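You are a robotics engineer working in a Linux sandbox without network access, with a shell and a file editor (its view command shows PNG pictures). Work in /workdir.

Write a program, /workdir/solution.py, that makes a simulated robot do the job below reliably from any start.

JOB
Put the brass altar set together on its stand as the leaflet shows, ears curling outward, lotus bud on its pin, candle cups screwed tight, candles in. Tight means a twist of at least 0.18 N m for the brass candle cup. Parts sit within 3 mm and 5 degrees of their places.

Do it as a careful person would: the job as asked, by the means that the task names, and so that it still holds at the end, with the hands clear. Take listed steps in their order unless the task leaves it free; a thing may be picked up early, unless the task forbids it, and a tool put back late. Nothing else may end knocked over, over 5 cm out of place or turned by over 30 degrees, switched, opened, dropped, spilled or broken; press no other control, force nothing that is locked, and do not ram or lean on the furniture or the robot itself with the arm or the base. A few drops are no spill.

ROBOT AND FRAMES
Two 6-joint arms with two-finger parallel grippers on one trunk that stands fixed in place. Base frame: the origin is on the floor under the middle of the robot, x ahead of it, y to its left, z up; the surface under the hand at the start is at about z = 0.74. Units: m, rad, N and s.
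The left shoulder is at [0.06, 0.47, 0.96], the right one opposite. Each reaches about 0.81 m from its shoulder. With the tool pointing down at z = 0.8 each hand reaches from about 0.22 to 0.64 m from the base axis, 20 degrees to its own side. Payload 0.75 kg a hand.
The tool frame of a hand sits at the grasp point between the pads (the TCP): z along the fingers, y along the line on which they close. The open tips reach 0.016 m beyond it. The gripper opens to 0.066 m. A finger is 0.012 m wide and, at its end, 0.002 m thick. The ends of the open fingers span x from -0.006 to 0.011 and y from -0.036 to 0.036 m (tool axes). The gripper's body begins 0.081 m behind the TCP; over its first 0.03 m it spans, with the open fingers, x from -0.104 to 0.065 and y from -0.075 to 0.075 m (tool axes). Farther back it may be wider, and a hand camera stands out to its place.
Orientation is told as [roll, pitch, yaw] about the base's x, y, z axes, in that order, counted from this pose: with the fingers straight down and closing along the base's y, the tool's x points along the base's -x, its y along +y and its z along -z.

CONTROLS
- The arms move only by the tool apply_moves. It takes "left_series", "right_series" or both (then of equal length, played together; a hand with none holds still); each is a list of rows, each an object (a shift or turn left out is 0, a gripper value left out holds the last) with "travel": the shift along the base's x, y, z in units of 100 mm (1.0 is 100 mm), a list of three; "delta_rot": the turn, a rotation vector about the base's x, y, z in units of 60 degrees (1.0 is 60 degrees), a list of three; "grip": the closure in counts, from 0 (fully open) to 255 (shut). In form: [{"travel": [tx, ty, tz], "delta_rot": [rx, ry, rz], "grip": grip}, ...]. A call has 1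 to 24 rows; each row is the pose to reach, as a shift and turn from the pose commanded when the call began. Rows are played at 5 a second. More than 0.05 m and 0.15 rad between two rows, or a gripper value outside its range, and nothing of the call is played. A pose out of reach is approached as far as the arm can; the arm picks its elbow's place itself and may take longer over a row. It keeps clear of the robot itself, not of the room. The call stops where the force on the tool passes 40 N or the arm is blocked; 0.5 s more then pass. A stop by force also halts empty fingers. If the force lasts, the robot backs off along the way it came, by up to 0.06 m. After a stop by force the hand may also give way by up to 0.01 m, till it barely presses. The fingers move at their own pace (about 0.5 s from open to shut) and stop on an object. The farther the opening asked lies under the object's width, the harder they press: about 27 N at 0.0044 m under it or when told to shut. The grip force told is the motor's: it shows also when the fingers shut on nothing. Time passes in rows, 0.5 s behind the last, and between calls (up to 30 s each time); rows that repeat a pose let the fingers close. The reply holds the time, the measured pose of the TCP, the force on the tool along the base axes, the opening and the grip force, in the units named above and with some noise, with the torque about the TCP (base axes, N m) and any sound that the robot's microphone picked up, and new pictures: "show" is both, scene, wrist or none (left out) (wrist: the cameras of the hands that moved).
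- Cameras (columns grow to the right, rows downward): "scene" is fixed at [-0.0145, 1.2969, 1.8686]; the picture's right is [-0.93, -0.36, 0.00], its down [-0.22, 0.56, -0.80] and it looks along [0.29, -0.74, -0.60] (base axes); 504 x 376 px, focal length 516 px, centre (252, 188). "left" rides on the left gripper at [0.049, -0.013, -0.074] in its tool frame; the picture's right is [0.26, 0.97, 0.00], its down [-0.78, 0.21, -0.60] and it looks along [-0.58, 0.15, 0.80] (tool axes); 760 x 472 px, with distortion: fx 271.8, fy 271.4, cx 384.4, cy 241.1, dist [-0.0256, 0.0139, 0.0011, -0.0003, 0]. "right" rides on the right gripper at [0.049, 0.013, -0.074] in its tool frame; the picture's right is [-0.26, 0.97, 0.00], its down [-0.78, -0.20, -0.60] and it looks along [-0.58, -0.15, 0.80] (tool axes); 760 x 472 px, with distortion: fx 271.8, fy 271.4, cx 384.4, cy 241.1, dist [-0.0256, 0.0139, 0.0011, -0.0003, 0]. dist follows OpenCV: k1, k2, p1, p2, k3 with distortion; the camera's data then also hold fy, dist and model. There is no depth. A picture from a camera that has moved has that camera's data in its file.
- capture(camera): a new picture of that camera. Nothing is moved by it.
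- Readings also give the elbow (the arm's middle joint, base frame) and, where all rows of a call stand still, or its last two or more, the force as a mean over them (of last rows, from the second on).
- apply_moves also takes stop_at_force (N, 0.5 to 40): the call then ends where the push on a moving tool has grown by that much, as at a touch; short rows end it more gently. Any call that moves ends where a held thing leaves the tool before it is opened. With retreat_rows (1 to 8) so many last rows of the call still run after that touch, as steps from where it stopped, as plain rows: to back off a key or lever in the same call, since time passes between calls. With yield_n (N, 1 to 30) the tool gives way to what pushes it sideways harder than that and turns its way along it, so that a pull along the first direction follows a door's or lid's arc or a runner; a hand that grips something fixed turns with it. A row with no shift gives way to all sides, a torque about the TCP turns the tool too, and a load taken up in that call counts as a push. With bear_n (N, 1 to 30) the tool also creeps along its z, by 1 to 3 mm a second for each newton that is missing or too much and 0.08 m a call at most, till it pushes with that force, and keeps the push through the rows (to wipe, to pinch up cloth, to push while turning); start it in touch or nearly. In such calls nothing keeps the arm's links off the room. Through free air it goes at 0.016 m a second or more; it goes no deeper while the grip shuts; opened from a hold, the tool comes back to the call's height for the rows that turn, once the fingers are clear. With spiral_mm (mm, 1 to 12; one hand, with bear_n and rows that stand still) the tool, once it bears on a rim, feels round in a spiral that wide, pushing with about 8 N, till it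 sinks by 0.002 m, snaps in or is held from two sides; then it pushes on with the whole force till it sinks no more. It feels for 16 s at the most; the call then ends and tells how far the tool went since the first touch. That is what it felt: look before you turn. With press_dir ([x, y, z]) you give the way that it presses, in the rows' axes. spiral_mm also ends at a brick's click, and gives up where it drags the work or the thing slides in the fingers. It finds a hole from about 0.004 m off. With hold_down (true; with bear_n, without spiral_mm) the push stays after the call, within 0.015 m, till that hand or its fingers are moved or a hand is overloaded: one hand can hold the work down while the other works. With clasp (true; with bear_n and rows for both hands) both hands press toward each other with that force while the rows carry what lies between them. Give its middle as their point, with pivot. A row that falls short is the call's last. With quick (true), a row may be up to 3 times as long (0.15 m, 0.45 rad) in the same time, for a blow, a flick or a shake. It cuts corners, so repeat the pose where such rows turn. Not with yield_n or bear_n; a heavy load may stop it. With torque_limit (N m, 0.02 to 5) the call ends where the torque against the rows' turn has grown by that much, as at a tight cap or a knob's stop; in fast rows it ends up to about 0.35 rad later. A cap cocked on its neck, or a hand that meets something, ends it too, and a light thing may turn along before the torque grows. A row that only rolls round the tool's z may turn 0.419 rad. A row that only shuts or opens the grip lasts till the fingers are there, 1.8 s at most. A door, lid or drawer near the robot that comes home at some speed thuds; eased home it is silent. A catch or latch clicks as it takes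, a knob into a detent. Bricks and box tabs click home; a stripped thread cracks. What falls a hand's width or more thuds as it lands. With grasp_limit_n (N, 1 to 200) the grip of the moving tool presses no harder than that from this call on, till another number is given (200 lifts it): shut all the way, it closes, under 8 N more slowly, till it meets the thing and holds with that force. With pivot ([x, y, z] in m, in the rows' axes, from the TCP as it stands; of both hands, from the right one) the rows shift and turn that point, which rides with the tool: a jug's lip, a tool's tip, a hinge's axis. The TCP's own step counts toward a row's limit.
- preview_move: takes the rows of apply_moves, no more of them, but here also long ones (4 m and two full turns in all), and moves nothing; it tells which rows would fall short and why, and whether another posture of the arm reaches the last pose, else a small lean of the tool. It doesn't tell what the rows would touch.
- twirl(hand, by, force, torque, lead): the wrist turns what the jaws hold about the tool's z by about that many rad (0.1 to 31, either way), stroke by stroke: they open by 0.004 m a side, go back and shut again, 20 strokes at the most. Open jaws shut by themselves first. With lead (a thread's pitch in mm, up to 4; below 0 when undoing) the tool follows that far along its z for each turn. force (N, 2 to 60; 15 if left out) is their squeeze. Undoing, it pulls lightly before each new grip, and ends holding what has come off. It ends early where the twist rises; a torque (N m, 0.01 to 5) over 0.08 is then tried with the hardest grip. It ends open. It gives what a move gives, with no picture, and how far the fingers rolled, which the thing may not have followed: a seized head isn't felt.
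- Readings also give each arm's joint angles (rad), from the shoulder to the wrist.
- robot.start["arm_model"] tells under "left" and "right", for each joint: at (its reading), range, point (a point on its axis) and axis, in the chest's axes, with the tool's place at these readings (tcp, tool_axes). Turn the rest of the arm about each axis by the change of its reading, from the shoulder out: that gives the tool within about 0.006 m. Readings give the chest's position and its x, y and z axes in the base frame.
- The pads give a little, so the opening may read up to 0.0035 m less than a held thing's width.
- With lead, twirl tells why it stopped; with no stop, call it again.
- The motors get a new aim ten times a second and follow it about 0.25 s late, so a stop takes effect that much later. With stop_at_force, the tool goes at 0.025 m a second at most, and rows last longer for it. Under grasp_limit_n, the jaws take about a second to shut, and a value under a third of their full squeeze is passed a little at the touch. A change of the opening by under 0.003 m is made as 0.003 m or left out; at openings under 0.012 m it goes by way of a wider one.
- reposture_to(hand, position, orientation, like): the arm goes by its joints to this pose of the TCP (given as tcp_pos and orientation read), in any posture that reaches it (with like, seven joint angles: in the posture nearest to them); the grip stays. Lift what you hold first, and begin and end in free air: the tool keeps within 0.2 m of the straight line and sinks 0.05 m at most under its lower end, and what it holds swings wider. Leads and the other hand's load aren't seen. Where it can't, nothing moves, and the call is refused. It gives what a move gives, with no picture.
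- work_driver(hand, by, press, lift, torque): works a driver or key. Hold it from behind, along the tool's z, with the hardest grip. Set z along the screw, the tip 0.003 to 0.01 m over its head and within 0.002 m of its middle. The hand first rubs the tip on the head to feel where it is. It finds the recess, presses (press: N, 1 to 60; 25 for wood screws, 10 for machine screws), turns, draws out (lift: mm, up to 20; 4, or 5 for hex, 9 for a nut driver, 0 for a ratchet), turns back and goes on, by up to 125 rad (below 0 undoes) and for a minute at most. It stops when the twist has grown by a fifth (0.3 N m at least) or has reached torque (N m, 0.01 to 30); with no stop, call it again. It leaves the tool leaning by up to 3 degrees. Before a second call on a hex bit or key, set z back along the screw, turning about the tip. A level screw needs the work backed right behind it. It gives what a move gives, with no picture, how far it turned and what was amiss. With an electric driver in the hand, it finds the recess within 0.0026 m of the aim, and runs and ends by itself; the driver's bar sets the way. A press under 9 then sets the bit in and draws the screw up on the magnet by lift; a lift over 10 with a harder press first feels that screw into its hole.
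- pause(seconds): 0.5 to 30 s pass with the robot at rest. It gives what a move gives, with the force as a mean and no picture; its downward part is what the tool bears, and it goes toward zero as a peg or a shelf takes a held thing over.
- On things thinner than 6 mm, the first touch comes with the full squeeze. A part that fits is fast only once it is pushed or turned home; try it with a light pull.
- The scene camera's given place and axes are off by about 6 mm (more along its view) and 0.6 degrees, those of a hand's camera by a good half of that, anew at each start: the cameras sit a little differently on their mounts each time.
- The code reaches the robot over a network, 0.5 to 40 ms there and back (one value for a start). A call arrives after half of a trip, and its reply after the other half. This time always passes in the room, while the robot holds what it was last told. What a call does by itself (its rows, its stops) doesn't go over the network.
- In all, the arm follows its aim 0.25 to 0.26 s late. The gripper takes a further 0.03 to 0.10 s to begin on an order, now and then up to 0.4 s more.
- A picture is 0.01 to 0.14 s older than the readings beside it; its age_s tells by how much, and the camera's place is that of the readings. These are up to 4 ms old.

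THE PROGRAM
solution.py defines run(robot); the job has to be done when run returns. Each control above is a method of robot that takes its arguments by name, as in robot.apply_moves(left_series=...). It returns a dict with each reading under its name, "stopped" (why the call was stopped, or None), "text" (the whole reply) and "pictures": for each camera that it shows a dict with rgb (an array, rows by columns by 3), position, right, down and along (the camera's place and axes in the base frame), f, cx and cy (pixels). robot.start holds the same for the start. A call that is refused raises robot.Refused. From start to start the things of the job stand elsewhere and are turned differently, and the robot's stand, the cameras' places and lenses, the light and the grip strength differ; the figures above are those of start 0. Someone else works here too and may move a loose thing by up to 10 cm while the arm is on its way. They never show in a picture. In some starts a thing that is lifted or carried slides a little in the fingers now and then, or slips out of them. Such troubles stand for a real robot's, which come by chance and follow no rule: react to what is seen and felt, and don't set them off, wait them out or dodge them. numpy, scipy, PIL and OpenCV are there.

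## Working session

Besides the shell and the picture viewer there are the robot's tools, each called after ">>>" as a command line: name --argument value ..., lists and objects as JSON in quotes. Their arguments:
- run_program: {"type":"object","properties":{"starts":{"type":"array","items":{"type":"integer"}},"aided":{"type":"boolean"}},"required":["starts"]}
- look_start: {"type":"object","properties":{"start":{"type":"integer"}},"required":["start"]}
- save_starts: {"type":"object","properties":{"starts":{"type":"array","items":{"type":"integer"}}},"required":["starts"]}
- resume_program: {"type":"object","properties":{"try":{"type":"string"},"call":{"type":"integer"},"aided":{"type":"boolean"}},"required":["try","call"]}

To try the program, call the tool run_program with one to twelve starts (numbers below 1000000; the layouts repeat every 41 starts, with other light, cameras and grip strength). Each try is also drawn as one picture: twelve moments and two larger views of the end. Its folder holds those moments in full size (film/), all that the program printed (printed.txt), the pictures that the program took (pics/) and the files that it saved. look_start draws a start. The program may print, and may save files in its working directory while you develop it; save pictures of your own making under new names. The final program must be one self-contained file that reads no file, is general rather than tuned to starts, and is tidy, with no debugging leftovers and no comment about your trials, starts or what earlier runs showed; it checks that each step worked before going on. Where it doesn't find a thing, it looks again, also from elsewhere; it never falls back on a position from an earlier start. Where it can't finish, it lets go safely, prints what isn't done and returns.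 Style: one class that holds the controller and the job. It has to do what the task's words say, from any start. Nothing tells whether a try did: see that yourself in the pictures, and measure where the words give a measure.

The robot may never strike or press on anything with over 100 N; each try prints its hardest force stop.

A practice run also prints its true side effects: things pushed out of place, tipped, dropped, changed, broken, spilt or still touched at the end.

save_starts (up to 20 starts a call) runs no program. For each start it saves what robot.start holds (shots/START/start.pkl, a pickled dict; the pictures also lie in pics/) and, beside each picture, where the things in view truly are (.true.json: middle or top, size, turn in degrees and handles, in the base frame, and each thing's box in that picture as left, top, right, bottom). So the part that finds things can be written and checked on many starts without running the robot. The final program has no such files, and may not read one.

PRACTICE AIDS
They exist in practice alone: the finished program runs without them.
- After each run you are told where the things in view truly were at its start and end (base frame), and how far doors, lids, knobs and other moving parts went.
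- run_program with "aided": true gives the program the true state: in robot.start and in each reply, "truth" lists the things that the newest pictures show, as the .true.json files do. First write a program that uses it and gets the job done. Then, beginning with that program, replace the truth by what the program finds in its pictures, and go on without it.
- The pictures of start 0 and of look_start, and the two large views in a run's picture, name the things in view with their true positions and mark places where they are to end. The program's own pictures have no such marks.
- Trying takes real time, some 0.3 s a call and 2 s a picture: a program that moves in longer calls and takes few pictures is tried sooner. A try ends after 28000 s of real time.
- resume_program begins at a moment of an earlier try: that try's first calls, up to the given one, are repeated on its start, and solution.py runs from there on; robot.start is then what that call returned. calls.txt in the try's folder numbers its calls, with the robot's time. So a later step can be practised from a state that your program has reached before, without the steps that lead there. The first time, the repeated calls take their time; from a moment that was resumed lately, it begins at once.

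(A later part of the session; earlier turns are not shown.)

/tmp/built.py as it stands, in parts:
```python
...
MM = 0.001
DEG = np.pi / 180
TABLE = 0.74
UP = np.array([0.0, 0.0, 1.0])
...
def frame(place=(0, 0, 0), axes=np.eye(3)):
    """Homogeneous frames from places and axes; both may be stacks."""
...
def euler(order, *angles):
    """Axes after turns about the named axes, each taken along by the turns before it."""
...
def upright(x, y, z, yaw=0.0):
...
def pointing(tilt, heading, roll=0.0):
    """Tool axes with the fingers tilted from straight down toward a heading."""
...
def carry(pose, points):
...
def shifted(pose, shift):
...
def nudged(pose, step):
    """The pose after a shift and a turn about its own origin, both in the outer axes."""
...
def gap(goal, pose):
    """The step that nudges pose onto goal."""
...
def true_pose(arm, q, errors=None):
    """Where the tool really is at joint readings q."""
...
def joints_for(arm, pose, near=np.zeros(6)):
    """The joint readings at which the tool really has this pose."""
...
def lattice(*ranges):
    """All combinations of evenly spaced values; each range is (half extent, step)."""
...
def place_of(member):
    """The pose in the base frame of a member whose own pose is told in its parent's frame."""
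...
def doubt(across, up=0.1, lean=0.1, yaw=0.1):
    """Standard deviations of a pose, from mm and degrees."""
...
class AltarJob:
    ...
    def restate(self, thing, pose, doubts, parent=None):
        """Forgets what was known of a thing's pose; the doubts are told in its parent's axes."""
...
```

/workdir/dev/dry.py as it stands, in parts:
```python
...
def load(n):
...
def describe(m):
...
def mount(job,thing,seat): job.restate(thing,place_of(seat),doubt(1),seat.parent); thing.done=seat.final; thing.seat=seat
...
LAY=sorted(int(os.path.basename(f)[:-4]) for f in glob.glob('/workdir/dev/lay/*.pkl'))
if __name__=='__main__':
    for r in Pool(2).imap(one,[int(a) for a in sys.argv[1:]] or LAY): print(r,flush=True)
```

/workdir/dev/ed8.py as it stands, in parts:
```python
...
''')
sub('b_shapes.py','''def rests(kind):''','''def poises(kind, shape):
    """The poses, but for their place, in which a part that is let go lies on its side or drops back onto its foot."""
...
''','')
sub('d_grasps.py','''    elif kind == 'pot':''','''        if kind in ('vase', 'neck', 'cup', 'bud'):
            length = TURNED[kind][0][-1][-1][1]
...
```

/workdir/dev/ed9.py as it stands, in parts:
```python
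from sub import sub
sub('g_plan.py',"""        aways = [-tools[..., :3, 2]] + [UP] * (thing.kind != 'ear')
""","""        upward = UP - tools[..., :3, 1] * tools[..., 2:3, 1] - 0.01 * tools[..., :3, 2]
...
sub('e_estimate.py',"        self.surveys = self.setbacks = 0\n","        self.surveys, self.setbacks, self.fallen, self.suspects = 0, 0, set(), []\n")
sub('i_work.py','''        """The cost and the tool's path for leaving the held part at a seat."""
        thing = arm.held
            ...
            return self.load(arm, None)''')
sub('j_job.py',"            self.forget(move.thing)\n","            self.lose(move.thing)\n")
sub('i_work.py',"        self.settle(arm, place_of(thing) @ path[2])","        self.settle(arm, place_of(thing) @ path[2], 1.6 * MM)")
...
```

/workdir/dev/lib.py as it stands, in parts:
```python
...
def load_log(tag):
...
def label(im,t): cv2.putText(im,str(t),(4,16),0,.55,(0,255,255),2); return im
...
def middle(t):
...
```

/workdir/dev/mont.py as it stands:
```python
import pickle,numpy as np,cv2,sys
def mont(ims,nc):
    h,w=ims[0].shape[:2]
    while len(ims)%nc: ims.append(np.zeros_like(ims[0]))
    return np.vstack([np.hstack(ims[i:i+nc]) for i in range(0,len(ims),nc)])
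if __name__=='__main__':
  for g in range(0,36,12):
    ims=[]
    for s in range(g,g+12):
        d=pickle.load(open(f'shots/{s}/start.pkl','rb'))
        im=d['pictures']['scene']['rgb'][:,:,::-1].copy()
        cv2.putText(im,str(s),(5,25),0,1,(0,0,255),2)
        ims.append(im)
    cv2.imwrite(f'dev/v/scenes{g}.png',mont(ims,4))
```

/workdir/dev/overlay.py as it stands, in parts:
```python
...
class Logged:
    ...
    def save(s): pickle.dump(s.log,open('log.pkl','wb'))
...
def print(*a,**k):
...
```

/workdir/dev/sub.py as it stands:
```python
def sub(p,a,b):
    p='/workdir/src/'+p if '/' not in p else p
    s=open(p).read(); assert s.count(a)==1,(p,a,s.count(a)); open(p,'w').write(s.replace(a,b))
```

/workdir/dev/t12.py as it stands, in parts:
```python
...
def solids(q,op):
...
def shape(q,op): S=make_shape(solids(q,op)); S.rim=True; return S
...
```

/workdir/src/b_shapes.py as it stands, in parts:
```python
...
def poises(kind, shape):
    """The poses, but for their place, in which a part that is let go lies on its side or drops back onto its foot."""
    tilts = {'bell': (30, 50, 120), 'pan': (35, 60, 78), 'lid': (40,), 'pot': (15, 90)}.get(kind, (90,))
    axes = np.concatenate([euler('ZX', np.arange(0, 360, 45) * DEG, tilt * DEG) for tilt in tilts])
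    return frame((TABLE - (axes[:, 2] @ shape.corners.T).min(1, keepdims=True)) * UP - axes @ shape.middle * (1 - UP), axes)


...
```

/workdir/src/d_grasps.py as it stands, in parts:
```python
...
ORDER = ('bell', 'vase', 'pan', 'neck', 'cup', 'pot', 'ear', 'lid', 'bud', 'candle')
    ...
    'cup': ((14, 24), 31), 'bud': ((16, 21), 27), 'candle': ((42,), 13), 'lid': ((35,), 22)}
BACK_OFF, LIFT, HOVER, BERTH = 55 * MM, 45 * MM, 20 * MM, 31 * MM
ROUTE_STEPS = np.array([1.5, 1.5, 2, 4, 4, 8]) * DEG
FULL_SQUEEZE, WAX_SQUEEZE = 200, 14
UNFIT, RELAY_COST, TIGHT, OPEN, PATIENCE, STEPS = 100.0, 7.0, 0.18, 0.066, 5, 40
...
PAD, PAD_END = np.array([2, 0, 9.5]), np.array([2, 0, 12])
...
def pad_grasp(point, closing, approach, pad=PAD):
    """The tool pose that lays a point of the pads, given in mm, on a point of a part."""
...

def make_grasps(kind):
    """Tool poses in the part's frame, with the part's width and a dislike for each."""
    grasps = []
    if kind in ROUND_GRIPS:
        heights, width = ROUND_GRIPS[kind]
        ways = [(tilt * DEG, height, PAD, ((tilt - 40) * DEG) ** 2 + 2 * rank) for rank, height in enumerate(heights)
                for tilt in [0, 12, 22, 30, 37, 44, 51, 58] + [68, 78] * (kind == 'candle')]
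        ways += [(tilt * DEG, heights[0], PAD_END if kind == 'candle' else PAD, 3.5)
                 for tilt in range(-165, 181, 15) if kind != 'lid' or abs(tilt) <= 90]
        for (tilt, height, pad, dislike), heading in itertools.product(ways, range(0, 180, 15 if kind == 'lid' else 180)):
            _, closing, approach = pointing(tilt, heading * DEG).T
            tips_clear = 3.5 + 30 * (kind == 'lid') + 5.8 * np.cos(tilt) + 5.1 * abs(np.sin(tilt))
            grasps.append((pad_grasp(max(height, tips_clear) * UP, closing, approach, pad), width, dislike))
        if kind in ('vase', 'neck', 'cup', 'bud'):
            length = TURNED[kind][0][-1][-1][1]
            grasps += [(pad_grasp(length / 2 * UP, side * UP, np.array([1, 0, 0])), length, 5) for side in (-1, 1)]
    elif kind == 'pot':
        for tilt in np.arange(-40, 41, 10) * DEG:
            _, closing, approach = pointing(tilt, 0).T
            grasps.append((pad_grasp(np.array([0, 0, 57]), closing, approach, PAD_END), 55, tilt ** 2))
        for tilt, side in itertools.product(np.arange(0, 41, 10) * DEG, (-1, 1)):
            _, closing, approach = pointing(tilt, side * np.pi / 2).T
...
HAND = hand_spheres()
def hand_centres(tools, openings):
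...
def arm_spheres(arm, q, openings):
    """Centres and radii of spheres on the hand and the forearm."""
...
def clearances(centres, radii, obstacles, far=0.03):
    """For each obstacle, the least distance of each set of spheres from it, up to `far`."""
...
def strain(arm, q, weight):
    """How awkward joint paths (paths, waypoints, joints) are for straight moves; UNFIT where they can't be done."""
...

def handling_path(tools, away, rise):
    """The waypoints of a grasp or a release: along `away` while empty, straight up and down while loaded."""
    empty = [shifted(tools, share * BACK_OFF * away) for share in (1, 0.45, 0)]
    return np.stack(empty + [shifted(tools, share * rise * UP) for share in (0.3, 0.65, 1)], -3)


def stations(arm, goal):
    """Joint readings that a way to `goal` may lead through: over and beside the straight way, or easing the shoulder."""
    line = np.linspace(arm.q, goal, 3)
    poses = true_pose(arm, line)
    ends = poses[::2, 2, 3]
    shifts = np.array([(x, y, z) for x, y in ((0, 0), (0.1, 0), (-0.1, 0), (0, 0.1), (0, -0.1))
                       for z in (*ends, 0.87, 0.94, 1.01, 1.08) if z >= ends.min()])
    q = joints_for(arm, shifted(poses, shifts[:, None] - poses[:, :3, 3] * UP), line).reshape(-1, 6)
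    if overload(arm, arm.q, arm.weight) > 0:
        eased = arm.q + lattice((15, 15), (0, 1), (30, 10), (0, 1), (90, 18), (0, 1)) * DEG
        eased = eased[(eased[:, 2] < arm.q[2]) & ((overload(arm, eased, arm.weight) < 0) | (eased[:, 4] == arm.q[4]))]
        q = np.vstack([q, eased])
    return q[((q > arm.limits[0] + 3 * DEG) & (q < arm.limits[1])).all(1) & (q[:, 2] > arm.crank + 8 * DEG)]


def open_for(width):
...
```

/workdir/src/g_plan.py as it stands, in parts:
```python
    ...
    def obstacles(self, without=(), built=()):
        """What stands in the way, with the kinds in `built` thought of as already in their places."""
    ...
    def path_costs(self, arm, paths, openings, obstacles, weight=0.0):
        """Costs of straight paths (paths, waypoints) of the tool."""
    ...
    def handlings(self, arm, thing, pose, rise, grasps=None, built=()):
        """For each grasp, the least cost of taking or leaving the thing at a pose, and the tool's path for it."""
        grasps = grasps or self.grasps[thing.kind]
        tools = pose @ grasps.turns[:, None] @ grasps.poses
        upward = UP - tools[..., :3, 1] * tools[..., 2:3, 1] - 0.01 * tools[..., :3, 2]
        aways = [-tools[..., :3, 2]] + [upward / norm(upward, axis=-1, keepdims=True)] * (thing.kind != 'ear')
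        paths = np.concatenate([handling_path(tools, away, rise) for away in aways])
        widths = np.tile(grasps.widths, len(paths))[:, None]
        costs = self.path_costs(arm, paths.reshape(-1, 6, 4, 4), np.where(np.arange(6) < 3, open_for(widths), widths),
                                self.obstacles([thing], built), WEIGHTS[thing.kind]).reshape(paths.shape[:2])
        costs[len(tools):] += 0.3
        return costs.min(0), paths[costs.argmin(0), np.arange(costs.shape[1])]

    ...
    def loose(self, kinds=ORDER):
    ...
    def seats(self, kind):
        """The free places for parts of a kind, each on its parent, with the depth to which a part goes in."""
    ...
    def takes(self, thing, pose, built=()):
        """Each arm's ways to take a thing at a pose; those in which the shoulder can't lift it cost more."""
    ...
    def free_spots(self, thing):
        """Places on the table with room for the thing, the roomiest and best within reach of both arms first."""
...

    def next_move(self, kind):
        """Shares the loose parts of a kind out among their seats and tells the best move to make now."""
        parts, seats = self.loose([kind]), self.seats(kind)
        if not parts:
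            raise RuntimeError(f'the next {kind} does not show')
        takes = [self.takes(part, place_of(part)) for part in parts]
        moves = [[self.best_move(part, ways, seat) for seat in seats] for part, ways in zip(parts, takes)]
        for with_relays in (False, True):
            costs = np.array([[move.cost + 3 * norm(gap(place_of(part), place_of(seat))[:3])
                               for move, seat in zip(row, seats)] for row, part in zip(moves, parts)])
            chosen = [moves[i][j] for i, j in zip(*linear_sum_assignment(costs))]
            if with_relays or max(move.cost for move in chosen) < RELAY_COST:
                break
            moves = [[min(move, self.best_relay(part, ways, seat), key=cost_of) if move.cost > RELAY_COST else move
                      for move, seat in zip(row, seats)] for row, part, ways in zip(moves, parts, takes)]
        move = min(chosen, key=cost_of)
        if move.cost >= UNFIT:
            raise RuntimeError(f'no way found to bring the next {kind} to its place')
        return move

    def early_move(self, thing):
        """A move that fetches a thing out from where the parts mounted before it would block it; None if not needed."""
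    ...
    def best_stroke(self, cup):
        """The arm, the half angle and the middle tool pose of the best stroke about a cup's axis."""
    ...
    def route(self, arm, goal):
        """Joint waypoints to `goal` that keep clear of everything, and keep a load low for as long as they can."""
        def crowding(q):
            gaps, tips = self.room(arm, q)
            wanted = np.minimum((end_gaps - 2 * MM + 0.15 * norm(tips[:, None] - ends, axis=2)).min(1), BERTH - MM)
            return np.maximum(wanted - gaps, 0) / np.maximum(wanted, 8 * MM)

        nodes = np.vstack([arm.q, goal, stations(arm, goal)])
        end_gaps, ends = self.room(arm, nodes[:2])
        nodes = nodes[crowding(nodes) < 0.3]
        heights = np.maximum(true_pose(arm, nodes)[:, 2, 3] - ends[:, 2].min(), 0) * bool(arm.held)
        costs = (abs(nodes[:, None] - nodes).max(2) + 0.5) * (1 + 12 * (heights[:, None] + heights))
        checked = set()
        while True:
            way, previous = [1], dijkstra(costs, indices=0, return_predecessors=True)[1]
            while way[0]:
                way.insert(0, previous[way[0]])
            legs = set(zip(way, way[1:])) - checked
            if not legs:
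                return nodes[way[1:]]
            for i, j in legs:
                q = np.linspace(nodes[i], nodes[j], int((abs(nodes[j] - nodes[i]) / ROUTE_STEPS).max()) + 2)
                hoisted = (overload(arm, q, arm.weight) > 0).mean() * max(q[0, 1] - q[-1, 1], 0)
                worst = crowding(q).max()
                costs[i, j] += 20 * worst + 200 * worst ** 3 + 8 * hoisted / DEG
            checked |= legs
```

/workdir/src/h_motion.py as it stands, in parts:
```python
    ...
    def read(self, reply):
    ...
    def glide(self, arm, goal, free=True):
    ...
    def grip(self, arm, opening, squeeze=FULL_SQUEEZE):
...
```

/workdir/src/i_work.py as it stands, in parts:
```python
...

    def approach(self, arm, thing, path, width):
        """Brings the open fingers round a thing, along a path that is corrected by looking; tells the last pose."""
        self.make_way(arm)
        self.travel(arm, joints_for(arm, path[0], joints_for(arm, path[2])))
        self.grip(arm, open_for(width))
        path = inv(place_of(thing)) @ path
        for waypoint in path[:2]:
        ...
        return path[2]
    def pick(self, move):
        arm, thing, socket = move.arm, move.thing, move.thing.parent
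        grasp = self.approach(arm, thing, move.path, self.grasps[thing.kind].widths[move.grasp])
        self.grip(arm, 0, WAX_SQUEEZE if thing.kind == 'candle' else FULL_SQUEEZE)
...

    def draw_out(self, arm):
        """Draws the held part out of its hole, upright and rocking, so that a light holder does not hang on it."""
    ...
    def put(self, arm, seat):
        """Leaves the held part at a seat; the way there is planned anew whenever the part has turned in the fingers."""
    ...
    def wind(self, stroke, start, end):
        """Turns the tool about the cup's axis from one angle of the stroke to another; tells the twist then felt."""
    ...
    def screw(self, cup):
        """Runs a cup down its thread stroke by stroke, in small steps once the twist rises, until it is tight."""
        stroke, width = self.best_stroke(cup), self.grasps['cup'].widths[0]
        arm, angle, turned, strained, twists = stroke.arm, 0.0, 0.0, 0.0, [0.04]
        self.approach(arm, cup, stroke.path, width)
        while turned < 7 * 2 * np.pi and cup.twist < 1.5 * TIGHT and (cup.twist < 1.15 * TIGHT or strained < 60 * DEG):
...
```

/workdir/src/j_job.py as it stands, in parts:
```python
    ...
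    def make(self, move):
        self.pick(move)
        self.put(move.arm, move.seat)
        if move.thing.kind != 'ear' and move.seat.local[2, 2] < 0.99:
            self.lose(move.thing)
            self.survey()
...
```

```bash
cd /workdir/dev; python3 - <<'E'
from lib import *
L=load_log('038_start83')
for n,kw,o in L:
    if 746<=o['n']<=749:
        print(o['n'],n,o['t'],np.array(o['left_tcp_pos'])*1e3,np.degrees(o['left_orientation']),o['left_contact_force'],o['left_opening'])
        print('    ',[ (t['name'][-12:],t['centre'],t['tilt'],t['yaw']) for t in o.get('truth',[]) if norm(np.array(t['centre'][:2])-(.32,.2))<.2])
E
ls ../runs/038_start83/film | head -20
```

```text
746 apply_moves 969.6 [302.9 215.7 841.6] [  -0.8   -41.02 -168.11] [0.6, -0.9, -8.9] 0.0208
     [('s bell piece', [0.481, 0.095, 0.791], 0, -32.0), ('ass drip pan', [0.481, 0.094, 0.858], 0, 5.0), ('s neck piece', [0.481, 0.095, 0.878], 0, 19.0), ('s censer pot', [0.294, 0.258, 0.808], 0, -77.0), ('s candle cup', [0.48, 0.095, 0.907], 0, -135.0)]
747 reposture_to 973.2 [325.8 200.  832.4] [ -22.12  -14.9  -132.41] [-3.0, 2.7, -4.4] 0.0208
     [('s bell piece', [0.481, 0.095, 0.791], 0, -32.0), ('ass drip pan', [0.481, 0.094, 0.858], 0, 5.0), ('s neck piece', [0.481, 0.095, 0.878], 0, 19.0), ('s censer pot', [0.299, 0.247, 0.82], 31, -47.0), ('s candle cup', [0.48, 0.095, 0.907], 0, -135.0)]
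748 reposture_to 974.6 [351.7 173.7 837.7] [ -13.01   10.14 -102.79] [-4.4, 3.4, -4.4] 0.0208
     [('s bell piece', [0.481, 0.095, 0.791], 0, -32.0), ('ass drip pan', [0.481, 0.094, 0.858], 0, 5.0), ('s neck piece', [0.481, 0.095, 0.878], 0, 19.0), ('s censer pot', [0.305, 0.205, 0.827], 50, -9.0), ('s candle cup', [0.48, 0.095, 0.907], 0, -135.0)]
749 reposture_to 976.3 [375.2 129.4 859.4] [ 11.92   9.91 -67.27] [0.4, 1.3, 0.5] 0.0
     [('s bell piece', [0.481, 0.095, 0.791], 0, -32.0), ('ass drip pan', [0.481, 0.094, 0.858], 0, 5.0), ('s neck piece', [0.481, 0.095, 0.878], 0, 19.0), ('s censer pot', [0.368, 0.131, 0.771], 78, 6.0), ('s candle cup', [0.48, 0.095, 0.907], 0, -135.0)]
00_0s.png
01_70s.png
02_104s.png
03_164s.png
04_252s.png
05_349s.png
06_530s.png
07_687s.png
08_847s.png
09_1050s.png
10_1229s.png
11_1411s.png
```

```bash
cd /workdir/dev && python3 - <<'E'
from sub import sub
sub('d_grasps.py','''    line = np.linspace(arm.q, goal, 3)
    poses = true_pose(arm, line)
    ends = poses[::2, 2, 3]
''','''    shares = np.array([0, 1, 0.5] + [0.25, 0.5, 0.75] * bool(arm.held))[:, None]
    line = arm.q + shares * (goal - arm.q)
    poses = true_pose(arm, line[:3])
    poses, ends = np.concatenate([poses, nudged(poses[0], shares[3:] * gap(poses[1], poses[0]))]), poses[:2, 2, 3]
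''')
sub('g_plan.py','''        """Joint waypoints to `goal` that keep clear of everything, and keep a load low for as long as they can."""
''','''        """Joint waypoints to `goal` that keep clear of everything, and keep a load low and level where they can."""
''')
sub('g_plan.py','''        nodes = np.vstack([arm.q, goal, stations(arm, goal)])
''','''        def lean(q):
            return np.arccos((true_pose(arm, q) @ arm.held.local)[:, 2, 2].min()) if arm.held else 0

        nodes = np.vstack([arm.q, goal, stations(arm, goal)])
''')
sub('g_plan.py','''                worst = crowding(q).max()
                costs[i, j] += 20 * worst + 200 * worst ** 3 + 8 * hoisted / DEG
''','''                worst, tipped = crowding(q).max(), max(lean(q) - lean(nodes[:2]) - 15 * DEG, 0)
                costs[i, j] += 20 * worst + 200 * worst ** 3 + 8 * hoisted / DEG + 4 * arm.weight * tipped
''')
E
cat rt.py; cat > f1.py <<'E'
"""fallen parts: can they be taken at all?"""
from dry import *
POSES=dict(bell=(120,),vase=(75,),pan=(180,),neck=(90,),cup=(88,),bud=(90,),candle=(90,),lid=(120,),pot=(78,))
def scene(n,kind,tl,seed):
    rng=np.random.default_rng(seed); job=load(n)
    for k in ORDER[:ORDER.index(kind)]:
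        while job.seats(k): mount(job,job.loose([k])[0],job.seats(k)[0])
    P=job.loose([kind]); t=P[rng.integers(len(P))]
    for o in P:
        if o is not t: mount(job,o,max(job.seats(kind),key=lambda s:norm(gap(place_of(s),place_of(t))[:3])))
    a,b=place_of(t)[:3,3],place_of(job.seats(kind)[0])[:3,3]
    for _ in range(500):
        R=euler('ZX',rng.uniform(0,6.28),tl*DEG); p=a+(b-a)*rng.uniform()**2+rng.normal(0,.06,3)
        l=carry(inv(place_of(job.stand)),p[None])[0]; on=abs(l[0])<.175 and abs(l[1])<.055
        p=p-R@t.shape.middle; p[2]=TABLE+.0256*on-(t.shape.corners@R[2]).min(); T=frame(p,R)
        if clearances(carry(T,t.shape.corners),np.zeros(len(t.shape.corners)),job.obstacles([t])).min()>0 and norm((job.table-p)[:,:2],axis=1).min()<.03: break
    job.restate(t,T,doubt(1)); return job,t
def one(a):
    job,t=scene(*a); c=min((c+job.grasps[t.kind].dislikes).min() for _,(c,_) in job.takes(t,t.local))
    m=carry(t.local,t.shape.middle[None])[0]
    return a,c,m,m-job.stand.local[:3,3]
if __name__=='__main__':
    for k in sys.argv[1:] or POSES:
        R=Pool(2).map(one,[(LAY[i%len(LAY)],k,POSES[k][0],i) for i in range(60)])
        print(k,'unfit',sum(r[1]>=UNFIT for r in R),'hard',sum(10<r[1]<UNFIT for r in R),' '.join('%d:(%.2f %.2f|%.2f %.2f)'%(r[0][3],*r[2][:2],*r[3][:2]) for r in R if r[1]>=UNFIT)[:700],flush=True)
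E
ls lay | tr '\n' ' '; time OMP_NUM_THREADS=1 timeout 550 python3 f1.py
```

```text
"""rt.py layouts: routes in a dry run"""
from dry import *
def go(job,arm,q,out,tag):
    calls=[0]; room=job.room
    def counted(*a): calls[0]+=1; return room(*a)
    job.room=counted; t=time.process_time(); way=job.route(arm,q); t=time.process_time()-t; del job.room
    pts=np.vstack([arm.q,way]); Q=np.vstack([np.linspace(a,b,20) for a,b in zip(pts,pts[1:])]); g=job.room(arm,Q)[0]
    h=np.degrees((np.maximum(-np.diff(Q[:,1]),0)*(overload(arm,Q[1:],arm.weight)>0)).sum())
    out.append((t,'%s n%d z%s g%.0f/%.0f%s'%(tag,calls[0],'-'.join('%.0f'%z for z in (true_pose(arm,pts)[:,2,3]-TABLE)*100),g.min()*1e3,min(g[0],g[-1])*1e3,' HOIST %.1f'%h if h>.3 else ''),bool(arm.held))); job.locate(arm,q)
def one(n):
    job=load(n); out=[]
    for kind in ORDER:
        while job.seats(kind):
            m=job.next_move(kind); a=m.arm
            for o in job.arms:
                if o is not a and abs(o.q-PARK).max()>.1: go(job,o,PARK,out,'park')
            go(job,a,joints_for(a,m.path[0],joints_for(a,m.path[2])),out,'to '+kind)
            job.locate(a,joints_for(a,m.path[2],a.q)); job.restate(m.thing,place_of(m.thing),IN_HAND,a); job.load(a,m.thing); a.opening=job.grasps[kind].widths[m.grasp]
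            job.locate(a,sparing_joints(a,m.path[5:])[0]); c,p=job.release_path(a,m.seat)
            go(job,a,joints_for(a,p[5],joints_for(a,p[2])),out,describe(m))
            job.load(a,None); mount(job,m.thing,m.seat); a.opening=open_for(a.opening); job.locate(a,joints_for(a,p[0],a.q))
    return '%d cpu %.0f max %.1f: '%(n,sum(o[0] for o in out),max(o[0] for o in out))+' | '.join(o[1] for o in out if o[2] or o[0]>1.5)
if __name__=='__main__':
    for r in Pool(2).imap(one,[int(a) for a in sys.argv[1:]]): print(r,flush=True)
0.pkl 1.pkl 10.pkl 11.pkl 12.pkl 13.pkl 14.pkl 15.pkl 2.pkl 22.pkl 3.pkl 36.pkl 4.pkl 5.pkl 6.pkl 7.pkl 8.pkl 9.pkl bell unfit 4 hard 0 16:(0.76 -0.24|0.18 -0.20) 31:(0.31 -0.11|-0.17 -0.07) 40:(0.63 0.19|0.05 0.09) 46:(0.44 0.07|-0.15 0.11)
vase unfit 6 hard 0 0:(0.65 -0.12|0.12 -0.08) 16:(0.71 -0.11|0.13 -0.06) 18:(0.57 0.03|0.04 0.06) 35:(0.61 0.27|0.03 0.21) 49:(0.26 0.15|-0.22 0.19) 52:(0.69 -0.05|0.11 -0.00)
pan unfit 60 hard 0 0:(0.57 -0.45|0.04 -0.41) 1:(0.40 -0.38|-0.07 -0.34) 2:(0.26 -0.13|-0.17 -0.13) 3:(0.52 0.50|0.04 0.45) 4:(0.60 0.44|0.02 0.34) 5:(0.58 0.19|0.10 0.33) 6:(0.57 -0.27|0.09 -0.27) 7:(0.44 -0.26|-0.04 -0.21) 8:(0.48 -0.46|-0.10 -0.52) 9:(0.48 -0.22|-0.00 -0.22) 10:(0.57 0.20|-0.01 0.24) 11:(0.32 0.14|-0.16 0.23) 12:(0.61 -0.16|0.13 -0.26) 13:(0.23 -0.48|-0.25 -0.44) 14:(0.57 -0.36|0.04 -0.32) 15:(0.41 -0.31|-0.07 -0.37) 16:(0.54 -0.34|-0.04 -0.30) 17:(0.69 0.23|0.11 0.17) 18:(0.65 -0.17|0.12 -0.13) 19:(0.43 0.30|-0.05 0.34) 20:(0.39 -0.41|-0.03 -0.41) 21:(0.68 -0.20|0.20 -0.26) 22:(0.66 0.52|0.08 0.41) 23:(0.38 -0.55|-0.10 -0.41) 24:(0.59 -0.22|0.11 -0.22) 25:(0.63 -0.11|0.15 -0.07) 26:(0.59 -0
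neck unfit 10 hard 0 6:(0.57 0.02|0.09 0.01) 16:(0.74 -0.08|0.16 -0.03) 17:(0.69 -0.04|0.11 -0.10) 26:(0.60 -0.15|0.01 -0.21) 35:(0.60 0.27|0.02 0.21) 37:(0.62 0.02|0.15 0.06) 39:(0.61 0.04|0.13 -0.01) 40:(0.63 0.19|0.04 0.08) 48:(0.59 -0.01|0.11 -0.11) 52:(0.68 -0.13|0.10 -0.08)
cup unfit 3 hard 0 3:(0.40 0.22|-0.08 0.17) 28:(0.46 0.09|-0.12 0.13) 40:(0.62 0.17|0.03 0.06)
bud unfit 13 hard 1 1:(0.51 -0.14|0.03 -0.09) 8:(0.70 -0.10|0.12 -0.16) 10:(0.64 -0.15|0.05 -0.11) 14:(0.53 -0.10|-0.00 -0.06) 19:(0.52 -0.10|0.04 -0.05) 26:(0.73 -0.10|0.14 -0.16) 28:(0.71 -0.03|0.12 0.01) 34:(0.68 0.01|0.10 0.06) 35:(0.71 0.05|0.13 -0.01) 44:(0.68 -0.12|0.09 -0.18) 46:(0.67 -0.13|0.09 -0.09) 53:(0.67 -0.12|0.09 -0.17) 55:(0.48 0.01|0.01 0.06)
candle unfit 14 hard 0 2:(0.23 -0.20|-0.20 -0.20) 4:(0.61 -0.13|0.03 -0.24) 7:(0.33 -0.30|-0.16 -0.26) 8:(0.50 -0.07|-0.08 -0.13) 13:(0.44 -0.12|-0.04 -0.08) 19:(0.22 -0.21|-0.26 -0.16) 25:(0.24 -0.29|-0.24 -0.24) 30:(0.37 -0.10|-0.12 -0.21) 36:(0.49 -0.14|-0.04 -0.10) 37:(0.28 -0.24|-0.19 -0.19) 38:(0.34 -0.19|-0.08 -0.20) 40:(0.61 -0.10|0.02 -0.21) 44:(0.57 -0.04|-0.01 -0.10) 56:(0.47 -0.11|0.04 -0.12)
lid unfit 26 hard 0 2:(0.29 -0.13|-0.13 -0.13) 6:(0.39 0.01|-0.09 0.00) 8:(0.50 0.04|-0.09 -0.02) 9:(0.23 -0.01|-0.25 -0.01) 11:(0.28 -0.02|-0.19 0.07) 14:(0.28 -0.24|-0.25 -0.20) 16:(0.53 -0.13|-0.05 -0.08) 22:(0.31 0.02|-0.28 -0.09) 28:(0.48 -0.02|-0.10 0.02) 31:(0.38 0.01|-0.10 0.06) 32:(0.41 -0.02|-0.12 0.02) 34:(0.71 -0.03|0.13 0.02) 35:(0.70 0.06|0.12 -0.00) 38:(0.38 0.07|-0.04 0.07) 39:(0.51 -0.18|0.03 -0.23) 42:(0.33 0.05|-0.14 0.04) 43:(0.29 -0.13|-0.19 -0.09) 44:(0.48 0.02|-0.10 -0.04) 47:(0.28 -0.20|-0.19 -0.10) 51:(0.27 0.23|-0.21 0.17) 52:(0.48 -0.07|-0.10 -0.02) 53:(0.46 0.05|-0.12 -0.01) 54:(0.48 0.06|-0.05 0.10) 56:(0.23 -0.01|-0.20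 -0.01) 57:(0.60 -0.07|0.12 -0.12) 58:(0.41 0.02|-0.17 -0.09)
pot unfit 27 hard 0 1:(0.30 0.16|-0.17 0.20) 2:(0.32 0.18|-0.10 0.18) 13:(0.29 0.00|-0.19 0.04) 14:(0.29 -0.11|-0.24 -0.07) 15:(0.34 0.06|-0.14 0.00) 18:(0.30 0.02|-0.23 0.05) 20:(0.25 0.10|-0.18 0.09) 21:(0.27 0.24|-0.21 0.18) 23:(0.32 0.03|-0.16 0.17) 29:(0.53 0.16|0.06 0.25) 30:(0.30 0.18|-0.18 0.07) 31:(0.27 0.03|-0.21 0.07) 35:(0.62 0.31|0.04 0.26) 37:(0.29 0.16|-0.18 0.21) 38:(0.35 0.23|-0.08 0.22) 39:(0.31 0.04|-0.17 -0.01) 41:(0.33 -0.04|-0.15 0.10) 43:(0.25 0.09|-0.23 0.13) 44:(0.45 0.22|-0.13 0.16) 48:(0.35 0.20|-0.14 0.09) 49:(0.28 0.01|-0.20 0.05) 52:(0.48 0.04|-0.10 0.09) 53:(0.59 0.31|0.00 0.25) 54:(0.37 0.08|-0.17 0.12) 55:(0.31 0.15|-0.16 0.20) 56:(0.30 0.20|-0.13 0.19) 58:(0.46 0.28|-0.13 0.17)
real	1m5.951s
user	1m54.099s
sys	0m4.168s
```

```bash
cd /workdir/dev && python3 - <<'E'
from sub import sub
sub('g_plan.py','''    def next_move(self, kind):
''','''    def best_push(self, thing):
        """The best way to push a part that can't be taken along the table, or round, so that it can."""
        pose, others, pushes = place_of(thing), self.obstacles([thing]), [Record(cost=UNFIT)]
        middle, haven = carry(pose, thing.shape.middle[None])[0], self.free_spots(thing)[0]
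        points = carry(pose, np.linspace(*thing.shape.ends.swapaxes(0, 1), 5).reshape(-1, 3)) - middle
        axes = pointing(*lattice((56, 14), (165, 30), (60, 60)).T * DEG)
        for heading, side in itertools.product(np.arange(0, 360, 20) * DEG, (-1, 0, 1)):
            way = euler('Z', heading)
            ahead, aside, up = (points @ way).T
            offset = 0.6 * side * (side * aside).max()
            start = middle + way @ (ahead[abs(aside - offset) < 0.012].min() - 0.012, offset, up.min() + 8 * MM)
            paths = handling_path(frame(start - axes @ PAD_END * MM, axes), -axes[..., 2], PUSH * way[:, 0])
            step = np.r_[(0.8 - 0.5 * abs(side)) * PUSH * way[:, 0], -side * 45 * DEG * UP]
            slides = nudged(frame(middle), np.outer((0.3, 0.65, 1), step))
            if clearances(carry(slides, 0.8 * points), np.zeros(len(points)), others).min() == 0:
                continue
            costs = np.array([self.path_costs(arm, paths, PUSH_OPENING, others)
                              + self.path_costs(arm, paths[:, :3], PUSH_OPENING, [(thing.shape, pose)]) for arm in self.arms])
            if costs.min() < UNFIT:
                takes = self.takes(thing, slides[-1] @ shifted(pose, -middle))
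                efforts = np.sort([ways[0] + self.grasps[thing.kind].dislikes for _, ways in takes], axis=None)
                cost = costs.min() / 3 + efforts[:5].mean() / 5 + 80 * norm((slides[-1, :3, 3] - haven)[:2])
                i, j = np.unravel_index(costs.argmin(), costs.shape)
                pushes.append(Record(cost=cost, thing=thing, arm=self.arms[i], path=paths[j], seat=None))
        return min(pushes, key=cost_of)

    def next_move(self, kind):
''')
sub('g_plan.py','''        if move.cost >= UNFIT:
            raise RuntimeError(f'no way found to bring the next {kind} to its place')
''','''        if move.cost >= UNFIT:
            move = min([move] + [self.best_push(part) for part in parts if not part.parent], key=cost_of)
        if move.cost >= UNFIT:
            raise RuntimeError(f'no way found to bring the next {kind} to its place')
''')
sub('g_plan.py','handling_path(tools, away, rise) for away','handling_path(tools, away, rise * UP) for away')
sub('d_grasps.py','''def handling_path(tools, away, rise):
    """The waypoints of a grasp or a release: along `away` while empty, straight up and down while loaded."""''','''def handling_path(tools, away, shift):
    """The waypoints of a grasp, a release or a push: along `away` while empty, along `shift` with the part."""''')
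sub('d_grasps.py','shifted(tools, share * rise * UP)','shifted(tools, share * shift)')
sub('d_grasps.py','''BACK_OFF, LIFT, HOVER, BERTH = 55 * MM, 45 * MM, 20 * MM, 31 * MM
''','''BACK_OFF, LIFT, HOVER, BERTH, PUSH, PUSH_OPENING = np.array([55, 45, 20, 31, 55, 6]) * MM
''')
sub('d_grasps.py','''            tips_clear = 3.5 + 30 * (kind == 'lid') + 5.8 * np.cos(tilt) + 5.1 * abs(np.sin(tilt))
            grasps.append((pad_grasp(max(height, tips_clear) * UP, closing, approach, pad), width, dislike))
''','''            height = max(height, 3.5 + 30 * (kind == 'lid') + tip_depth(tilt))
            if kind == 'pan' and abs(tilt) > np.pi / 2:
                height = 13 - tip_depth(np.pi - tilt)
            grasps.append((pad_grasp(height * UP, closing, approach, pad), width, dislike))
''')
sub('d_grasps.py','''                 for tilt in range(-165, 181, 15) if kind != 'lid' or abs(tilt) <= 90]''','''                 for tilt in (range(-90, 91, 15) if kind == 'lid' else np.arange(-180, 180, 7.5))]''')
sub('d_grasps.py','''def make_grasps(kind):''','''def tip_depth(tilt):
    """How far, in mm, the tips of tilted fingers reach below the middle of the pads."""
    return 5.8 * np.cos(tilt) + 5.1 * abs(np.sin(tilt))


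def make_grasps(kind):''')
sub('i_work.py','def approach(self, arm, thing, path, width):','def approach(self, arm, thing, path, opening):')
sub('i_work.py','''        self.grip(arm, open_for(width))
        path = inv(place_of(thing)) @ path''','''        self.grip(arm, opening)
        path = inv(place_of(thing)) @ path''')
sub('i_work.py','move.path, self.grasps[thing.kind].widths[move.grasp])','move.path, open_for(self.grasps[thing.kind].widths[move.grasp]))')
sub('i_work.py','self.approach(arm, cup, stroke.path, width)','self.approach(arm, cup, stroke.path, opening)')
sub('i_work.py',"stroke, width = self.best_stroke(cup), self.grasps['cup'].widths[0]","stroke, opening = self.best_stroke(cup), open_for(self.grasps['cup'].widths[0])")
sub('i_work.py','''                self.grip(arm, open_for(width))
''','''                self.grip(arm, opening)
''')
sub('i_work.py','''        self.grip(arm, open_for(width))
        self.wind(stroke, angle, 0)''','''        self.grip(arm, opening)
        self.wind(stroke, angle, 0)''')
sub('i_work.py','''    def draw_out(self, arm):''','''    def push(self, move):
        """Slides a part along with the fingertips."""
        arm, path = move.arm, move.path
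        self.approach(arm, move.thing, path, PUSH_OPENING)
        start, ahead, away = arm.local, gap(path[5], path[2])[:3], gap(path[0], path[2])[:3]
        for shift in ahead, 0.7 * ahead, 0.7 * ahead + away:
            self.glide(arm, shifted(start, shift), free=False)

    def draw_out(self, arm):''')
sub('j_job.py','''        self.pick(move)
        self.put(move.arm, move.seat)
        if move.thing.kind != 'ear' and move.seat.local[2, 2] < 0.99:
''','''        if move.seat:
            self.pick(move)
            self.put(move.arm, move.seat)
        else:
            self.push(move)
        if not move.seat or (move.thing.kind != 'ear' and move.seat.local[2, 2] < 0.99):
''')
sub('b_shapes.py',"'pan': (35, 60, 78)","'pan': (35, 60, 78, 90)")
E
cat > f2.py <<'E'
"""fallen parts: whole recovery; f2.py kind first last"""
from f1 import *
def one(a):
    job,t=scene(*a); kind=t.kind; t0=time.time(); out=[]; rng=np.random.default_rng(0); p=carry(t.local,t.shape.middle[None])[0]
    if 'hard' in sys.argv and min(c.min() for _,(c,_) in job.takes(t,t.local))<UNFIT: return
    for _ in range(7):
        try: m=job.next_move(kind)
        except RuntimeError: out.append('FAIL'); break
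        if m.seat is None:
            mid=carry(t.local,t.shape.middle[None])[0]; d=gap(m.path[5],m.path[2])[:3]; tip=carry(m.path[2],PAD_END[None]*MM)[0]; b=np.cross(d/norm(d),tip-mid)[2]; side=np.sign(b)*(abs(b)>1e-3)
            st=np.r_[(0.8-.5*abs(side))*d,(-side*45+rng.normal(0,15))*DEG*UP]; job.restate(t,nudged(frame(mid),st)@shifted(t.local,-mid),doubt(1)); out.append('push %.0f/%d'%(np.degrees(np.arctan2(d[1],d[0])),side)); continue
        out.append(describe(m)+'' if m.seat.final else describe(m)+' t%.0f'%np.degrees(np.arccos(m.seat.local[2,2]))); mount(job,t,m.seat)
        if m.seat.final: break
        if m.seat.local[2,2]>(-.1 if kind=='pan' else .15): job.restate(t,upright(*m.seat.local[:2,3],TABLE,np.arctan2(*m.seat.local[1::-1,0])),doubt(1))
    return '%d %s (%.2f %.2f|%.2f %.2f) %ds: '%(a[3],kind,*p[:2],*(p-job.stand.local[:3,3])[:2],time.time()-t0)+' | '.join(out)
if __name__=='__main__':
    A=[(LAY[i%len(LAY)],k,POSES[k][0],i) for k in sys.argv[1].split(',') for i in range(int(sys.argv[2]),int(sys.argv[3]))]
    for r in Pool(2).imap(one,A):
        if r: print(r,flush=True)
E
export OMP_NUM_THREADS=1; time timeout 100 python3 f1.py pan | cut -c1-600; time timeout 450 python3 f2.py neck,candle 0 60 hard
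```

```text
pan unfit 1 hard 0 35:(0.62 -0.03|0.04 -0.08)
6 neck (0.57 0.02|0.09 0.01) 28s: FAIL
16 neck (0.74 -0.08|0.16 -0.03) 26s: FAIL
17 neck (0.69 -0.04|0.11 -0.10) 27s: FAIL
26 neck (0.60 -0.15|0.01 -0.21) 51s: push 20/-1 | necR> 12.8 t90 | necR 1.3
35 neck (0.60 0.27|0.02 0.21) 31s: FAIL
37 neck (0.62 0.02|0.15 0.06) 26s: FAIL
39 neck (0.61 0.04|0.13 -0.01) 27s: FAIL
40 neck (0.63 0.19|0.04 0.08) 29s: FAIL
48 neck (0.59 -0.01|0.11 -0.11) 25s: FAIL
52 neck (0.68 -0.13|0.10 -0.08) 25s: FAIL
4 candle (0.61 -0.13|0.03 -0.24) 21s: push 180/0 | canR 4.2
7 candle (0.33 -0.30|-0.16 -0.26) 27s: push 80/1 | canR 4.4
8 candle (0.50 -0.07|-0.08 -0.13) 20s: push 120/1 | canR 4.2
13 candle (0.44 -0.12|-0.04 -0.08) 41s: push 120/1 | canR 5.3
19 candle (0.22 -0.21|-0.26 -0.16) 26s: push 20/1 | canR 4.8
25 candle (0.24 -0.29|-0.24 -0.24) 33s: push 40/0 | canR 3.9
30 candle (0.37 -0.10|-0.12 -0.21) 21s: FAIL
36 candle (0.49 -0.14|-0.04 -0.10) 33s: push -120/0 | canR 4.9
37 candle (0.28 -0.24|-0.19 -0.19) 30s: push 100/0 | canR 4.0
38 candle (0.34 -0.19|-0.08 -0.20) 34s: push 120/0 | canR 4.4
40 candle (0.61 -0.10|0.02 -0.21) 21s: push -20/-1 | canR 4.0
44 candle (0.57 -0.04|-0.01 -0.10) 21s: FAIL
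56 candle (0.47 -0.11|0.04 -0.12) 31s: push 60/-1 | canR 6.5
real	0m21.155s
user	0m32.803s
sys	0m0.875s

real	5m59.440s
user	9m46.760s
sys	0m23.224s
```

```bash
cd /workdir/dev && cat > top.py <<'E'
from f1 import *
def top(job,t,c=None,r=.22,k=1300,extra=()):
    c=carry(place_of(t),t.shape.middle[None])[0] if c is None else c; n=int(2*r*k); im=np.full((n,n,3),255,np.uint8)
    px=lambda P:np.c_[(c[1]-P[:,1]+r)*k,(c[0]-P[:,0]+r)*k].astype(np.int32)
    for S,T in job.obstacles():
        for s in S.solids[:1] if len(S.solids)==12 else S.solids: cv2.polylines(im,[cv2.convexHull(px(carry(T,s)))],True,(0,0,255) if np.allclose(T,place_of(t)) else (0,0,0),1,cv2.LINE_AA)
    for P in extra:
        for p in px(P): cv2.circle(im,tuple(map(int,p)),2,(255,0,0),-1)
    return im
if __name__=='__main__':
    ims=[]
    for a in sys.argv[1:]:
        k,i=a.split(':'); i=int(i); ims.append(label(top(*scene(LAY[i%len(LAY)],k,POSES[k][0],i)),a))
    save(ims,3)
E
timeout 200 python3 top.py candle:30 candle:44 neck:35 neck:40 neck:6 neck:37
```

```text
(no output)
```

View /workdir/dev/v/a.png

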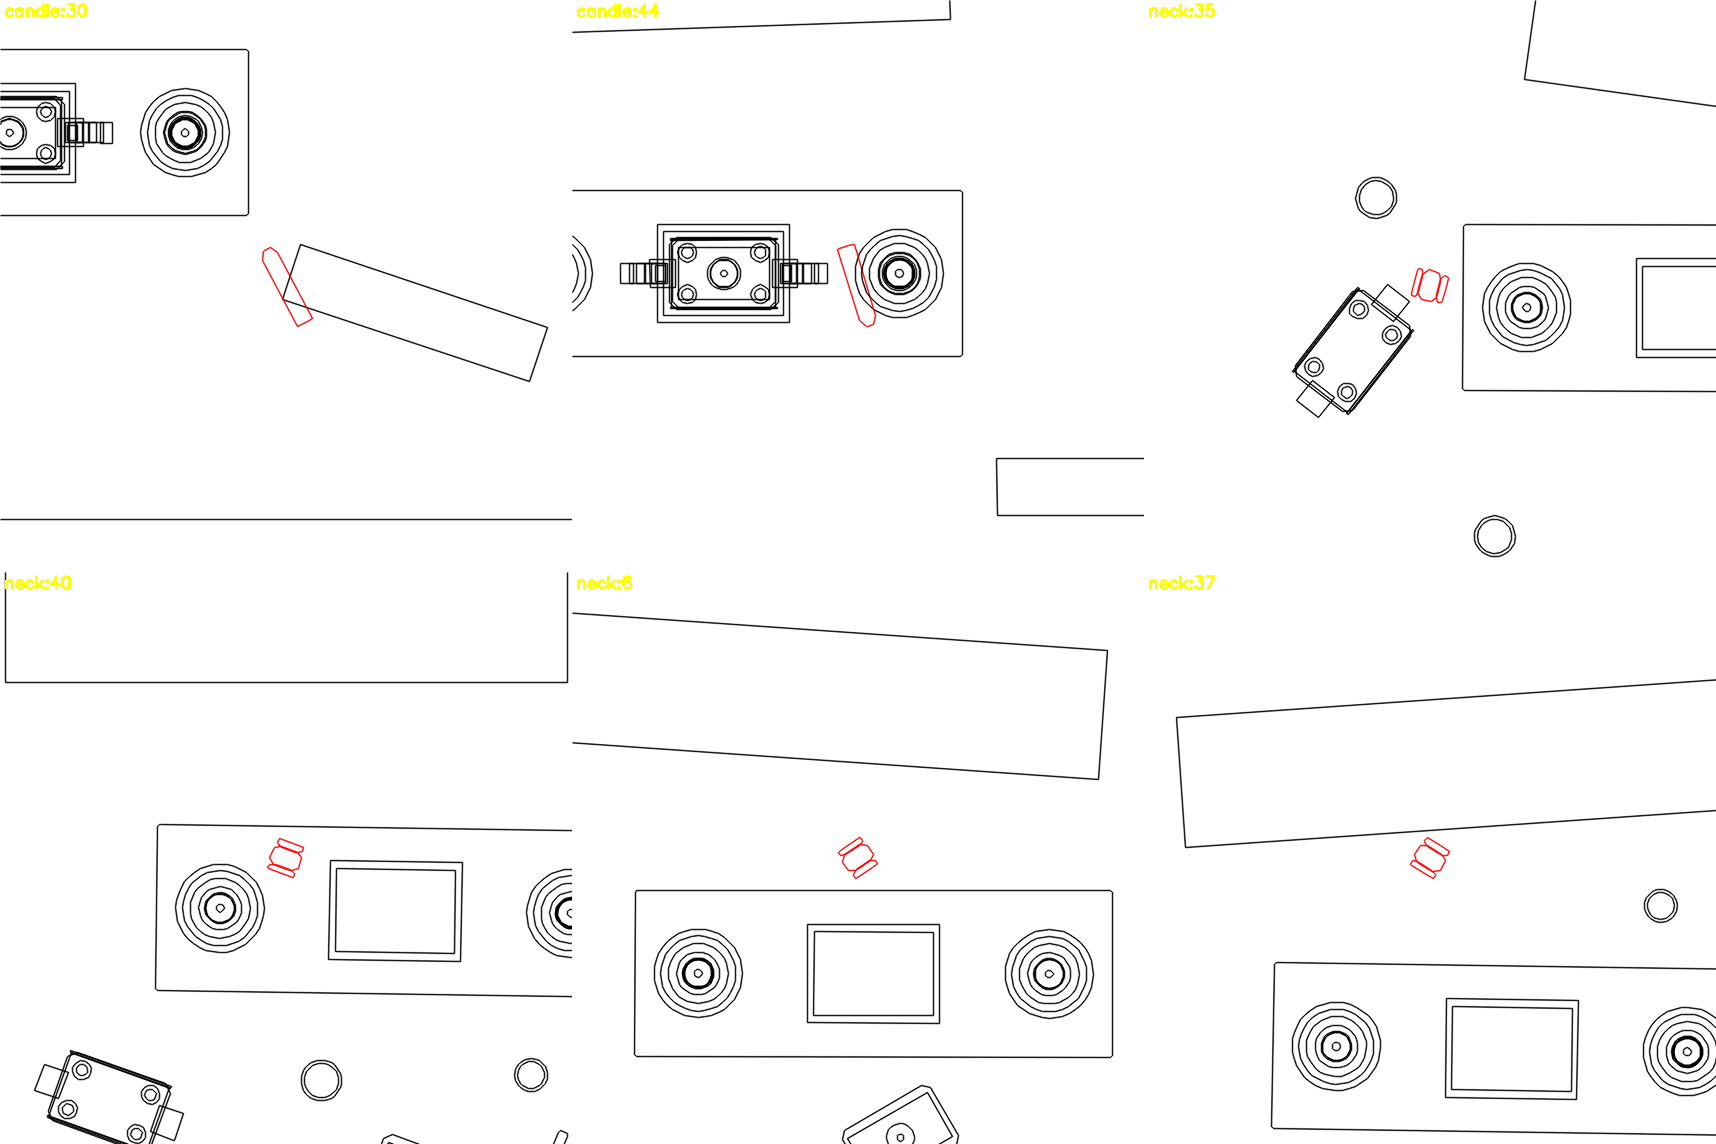

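```bash
cd /workdir/dev && python3 - <<'E'
from sub import sub
sub('g_plan.py','lattice((56, 14), (165, 30), (60, 60))','lattice((60, 6), (90, 15), (60, 30))')
sub('g_plan.py','''            costs = np.array([self.path_costs(arm, paths, PUSH_OPENING, others)
                              + self.path_costs(arm, paths[:, :3], PUSH_OPENING, [(thing.shape, pose)]) for arm in self.arms])
''','''            hands = hand_centres(paths[:, :3], PUSH_OPENING)
            paths = paths[clearances(hands, HAND.radii, [(thing.shape, pose)]).min((0, 2)) > MM]
            costs = np.array([self.path_costs(arm, paths, PUSH_OPENING, others) for arm in self.arms])
''')
sub('g_plan.py','''            if costs.min() < UNFIT:
                takes = self.takes(thing, slides''','''            if (costs < UNFIT).any():
                takes = self.takes(thing, slides''')
s=open('f1.py').read()
s=s.replace("if clearances(carry(T,t.shape.corners),np.zeros(len(t.shape.corners)),","P=np.linspace(*t.shape.ends.swapaxes(0,1),5).reshape(-1,3)\n        if clearances(carry(T,P),np.zeros(len(P)),")
open('f1.py','w').write(s)
E
export OMP_NUM_THREADS=1; time timeout 560 python3 f2.py neck,vase 0 60 hard
```

```text
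6 neck (0.57 0.02|0.09 0.01) 29s: FAIL
16 neck (0.74 -0.08|0.16 -0.03) 28s: FAIL
17 neck (0.69 -0.04|0.11 -0.10) 30s: FAIL
26 neck (0.60 -0.15|0.01 -0.21) 58s: push 180/-1 | necR> 11.9 t90 | necR 1.3
35 neck (0.60 0.27|0.02 0.21) 37s: FAIL
37 neck (0.62 0.02|0.15 0.06) 27s: FAIL
39 neck (0.61 0.04|0.13 -0.01) 56s: push -140/-1 | necL> 14.6 t90 | necL 1.4
40 neck (0.63 0.19|0.04 0.08) 33s: FAIL
48 neck (0.59 -0.01|0.11 -0.11) 27s: FAIL
52 neck (0.68 -0.13|0.10 -0.08) 26s: FAIL
0 vase (0.65 -0.12|0.12 -0.08) 78s: push 100/0 | vasR> 61.5 t90 | vasL> 4.8 t0 | vasR 0.7
16 vase (0.71 -0.11|0.13 -0.06) 39s: FAIL
18 vase (0.57 0.03|0.04 0.06) 46s: push 120/-1 | vasR 3.1
35 vase (0.61 0.27|0.03 0.21) 35s: FAIL
49 vase (0.26 0.15|-0.22 0.19) 61s: push -60/1 | vasL 3.6
52 vase (0.69 -0.05|0.11 -0.00) 38s: FAIL
real	5m55.824s
user	10m15.658s
sys	0m16.355s
```

```bash
cd /workdir/dev && cat > w2.py <<'E'
from f1 import *
for i in (6,37,48):
    job,t=scene(LAY[i%len(LAY)],'neck',90,i); mid=carry(t.local,t.shape.middle[None])[0]
    G=lattice((66,3),(90,7.5),(90,15)); axes=pointing(*G.T*DEG); O=job.obstacles([t]); names=[x.kind for x in job.things if x is not t]+['trunk','leaf']
    for h in (8,14):
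      tools=frame(np.r_[mid[:2],TABLE+h*MM]-axes@PAD_END*MM,axes)
      for arm in job.arms:
        q=joints_for(arm,tools); ok=(strain(arm,q[:,None],0)<UNFIT); C,R=arm_spheres(arm,q,np.full(len(q),.006)); ok&=(C[...,2]-R).min(1)>TABLE
        g=clearances(C[ok],R,O); m=g.min(0)
        print(i,h,arm.side,ok.sum(),(m>0).sum(),[(G[ok][j].tolist(),round(m[j]*1e3,1),names[g[:,j].argmin()],int(np.degrees(q[ok][j,2]-arm.crank))) for j in np.argsort(-m)[:3]])
E
timeout 300 python3 w2.py | sed 's/np.float64//g'
```

```text
6 8 left 1106 136 [([27.0, -67.5, -60.0], (7.7), 'stand', 22), ([33.0, -75.0, -60.0], (7.3), 'stand', 29), ([24.0, -52.5, -45.0], (6.5), 'stand', 22)]
6 8 right 435 1 [([36.0, 52.5, 45.0], (0.5), 'stand', 29), ([36.0, 52.5, 30.0], (-0.4), 'stand', 29), ([36.0, 45.0, 30.0], (-0.6), 'stand', 30)]
6 14 left 1625 391 [([30.0, -75.0, -60.0], (10.3), 'stand', 23), ([27.0, -67.5, -60.0], (10.2), 'stand', 23), ([33.0, -75.0, -60.0], (9.9), 'stand', 29)]
6 14 right 800 36 [([33.0, 45.0, 30.0], (4.5), 'stand', 23), ([36.0, 52.5, 45.0], (4.1), 'stand', 29), ([36.0, 52.5, 30.0], (3.9), 'stand', 29)]
37 8 left 150 3 [([45.0, -52.5, -15.0], (1.7), 'pan', 30), ([45.0, -52.5, 15.0], (0.7), 'pan', 30), ([45.0, -52.5, 0.0], (0.6), 'stand', 30)]
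37 8 right 0 0 []
37 14 left 403 19 [([48.0, -60.0, 45.0], (7.7), 'stand', 31), ([45.0, -52.5, -30.0], (3.9), 'pan', 31), ([45.0, -52.5, -15.0], (3.6), 'pan', 31)]
37 14 right 0 0 []
48 8 left 323 17 [([39.0, -52.5, -60.0], (9.1), 'stand', 29), ([39.0, -52.5, -75.0], (6.8), 'stand', 29), ([39.0, -45.0, -60.0], (6.2), 'stand', 31)]
48 8 right 416 12 [([45.0, 67.5, 60.0], (5.3), 'leaf', 31), ([48.0, 67.5, 60.0], (5.0), 'leaf', 34), ([45.0, 67.5, -15.0], (3.3), 'bell', 31)]
48 14 left 647 55 [([39.0, -52.5, -60.0], (13.5), 'stand', 29), ([42.0, -60.0, -75.0], (10.8), 'stand', 30), ([45.0, -67.5, 30.0], (10.1), 'stand', 29)]
48 14 right 729 34 [([48.0, 67.5, 60.0], (7.9), 'leaf', 35), ([51.0, 67.5, 60.0], (6.4), 'stand', 38), ([45.0, 67.5, 60.0], (6.3), 'leaf', 31)]
```

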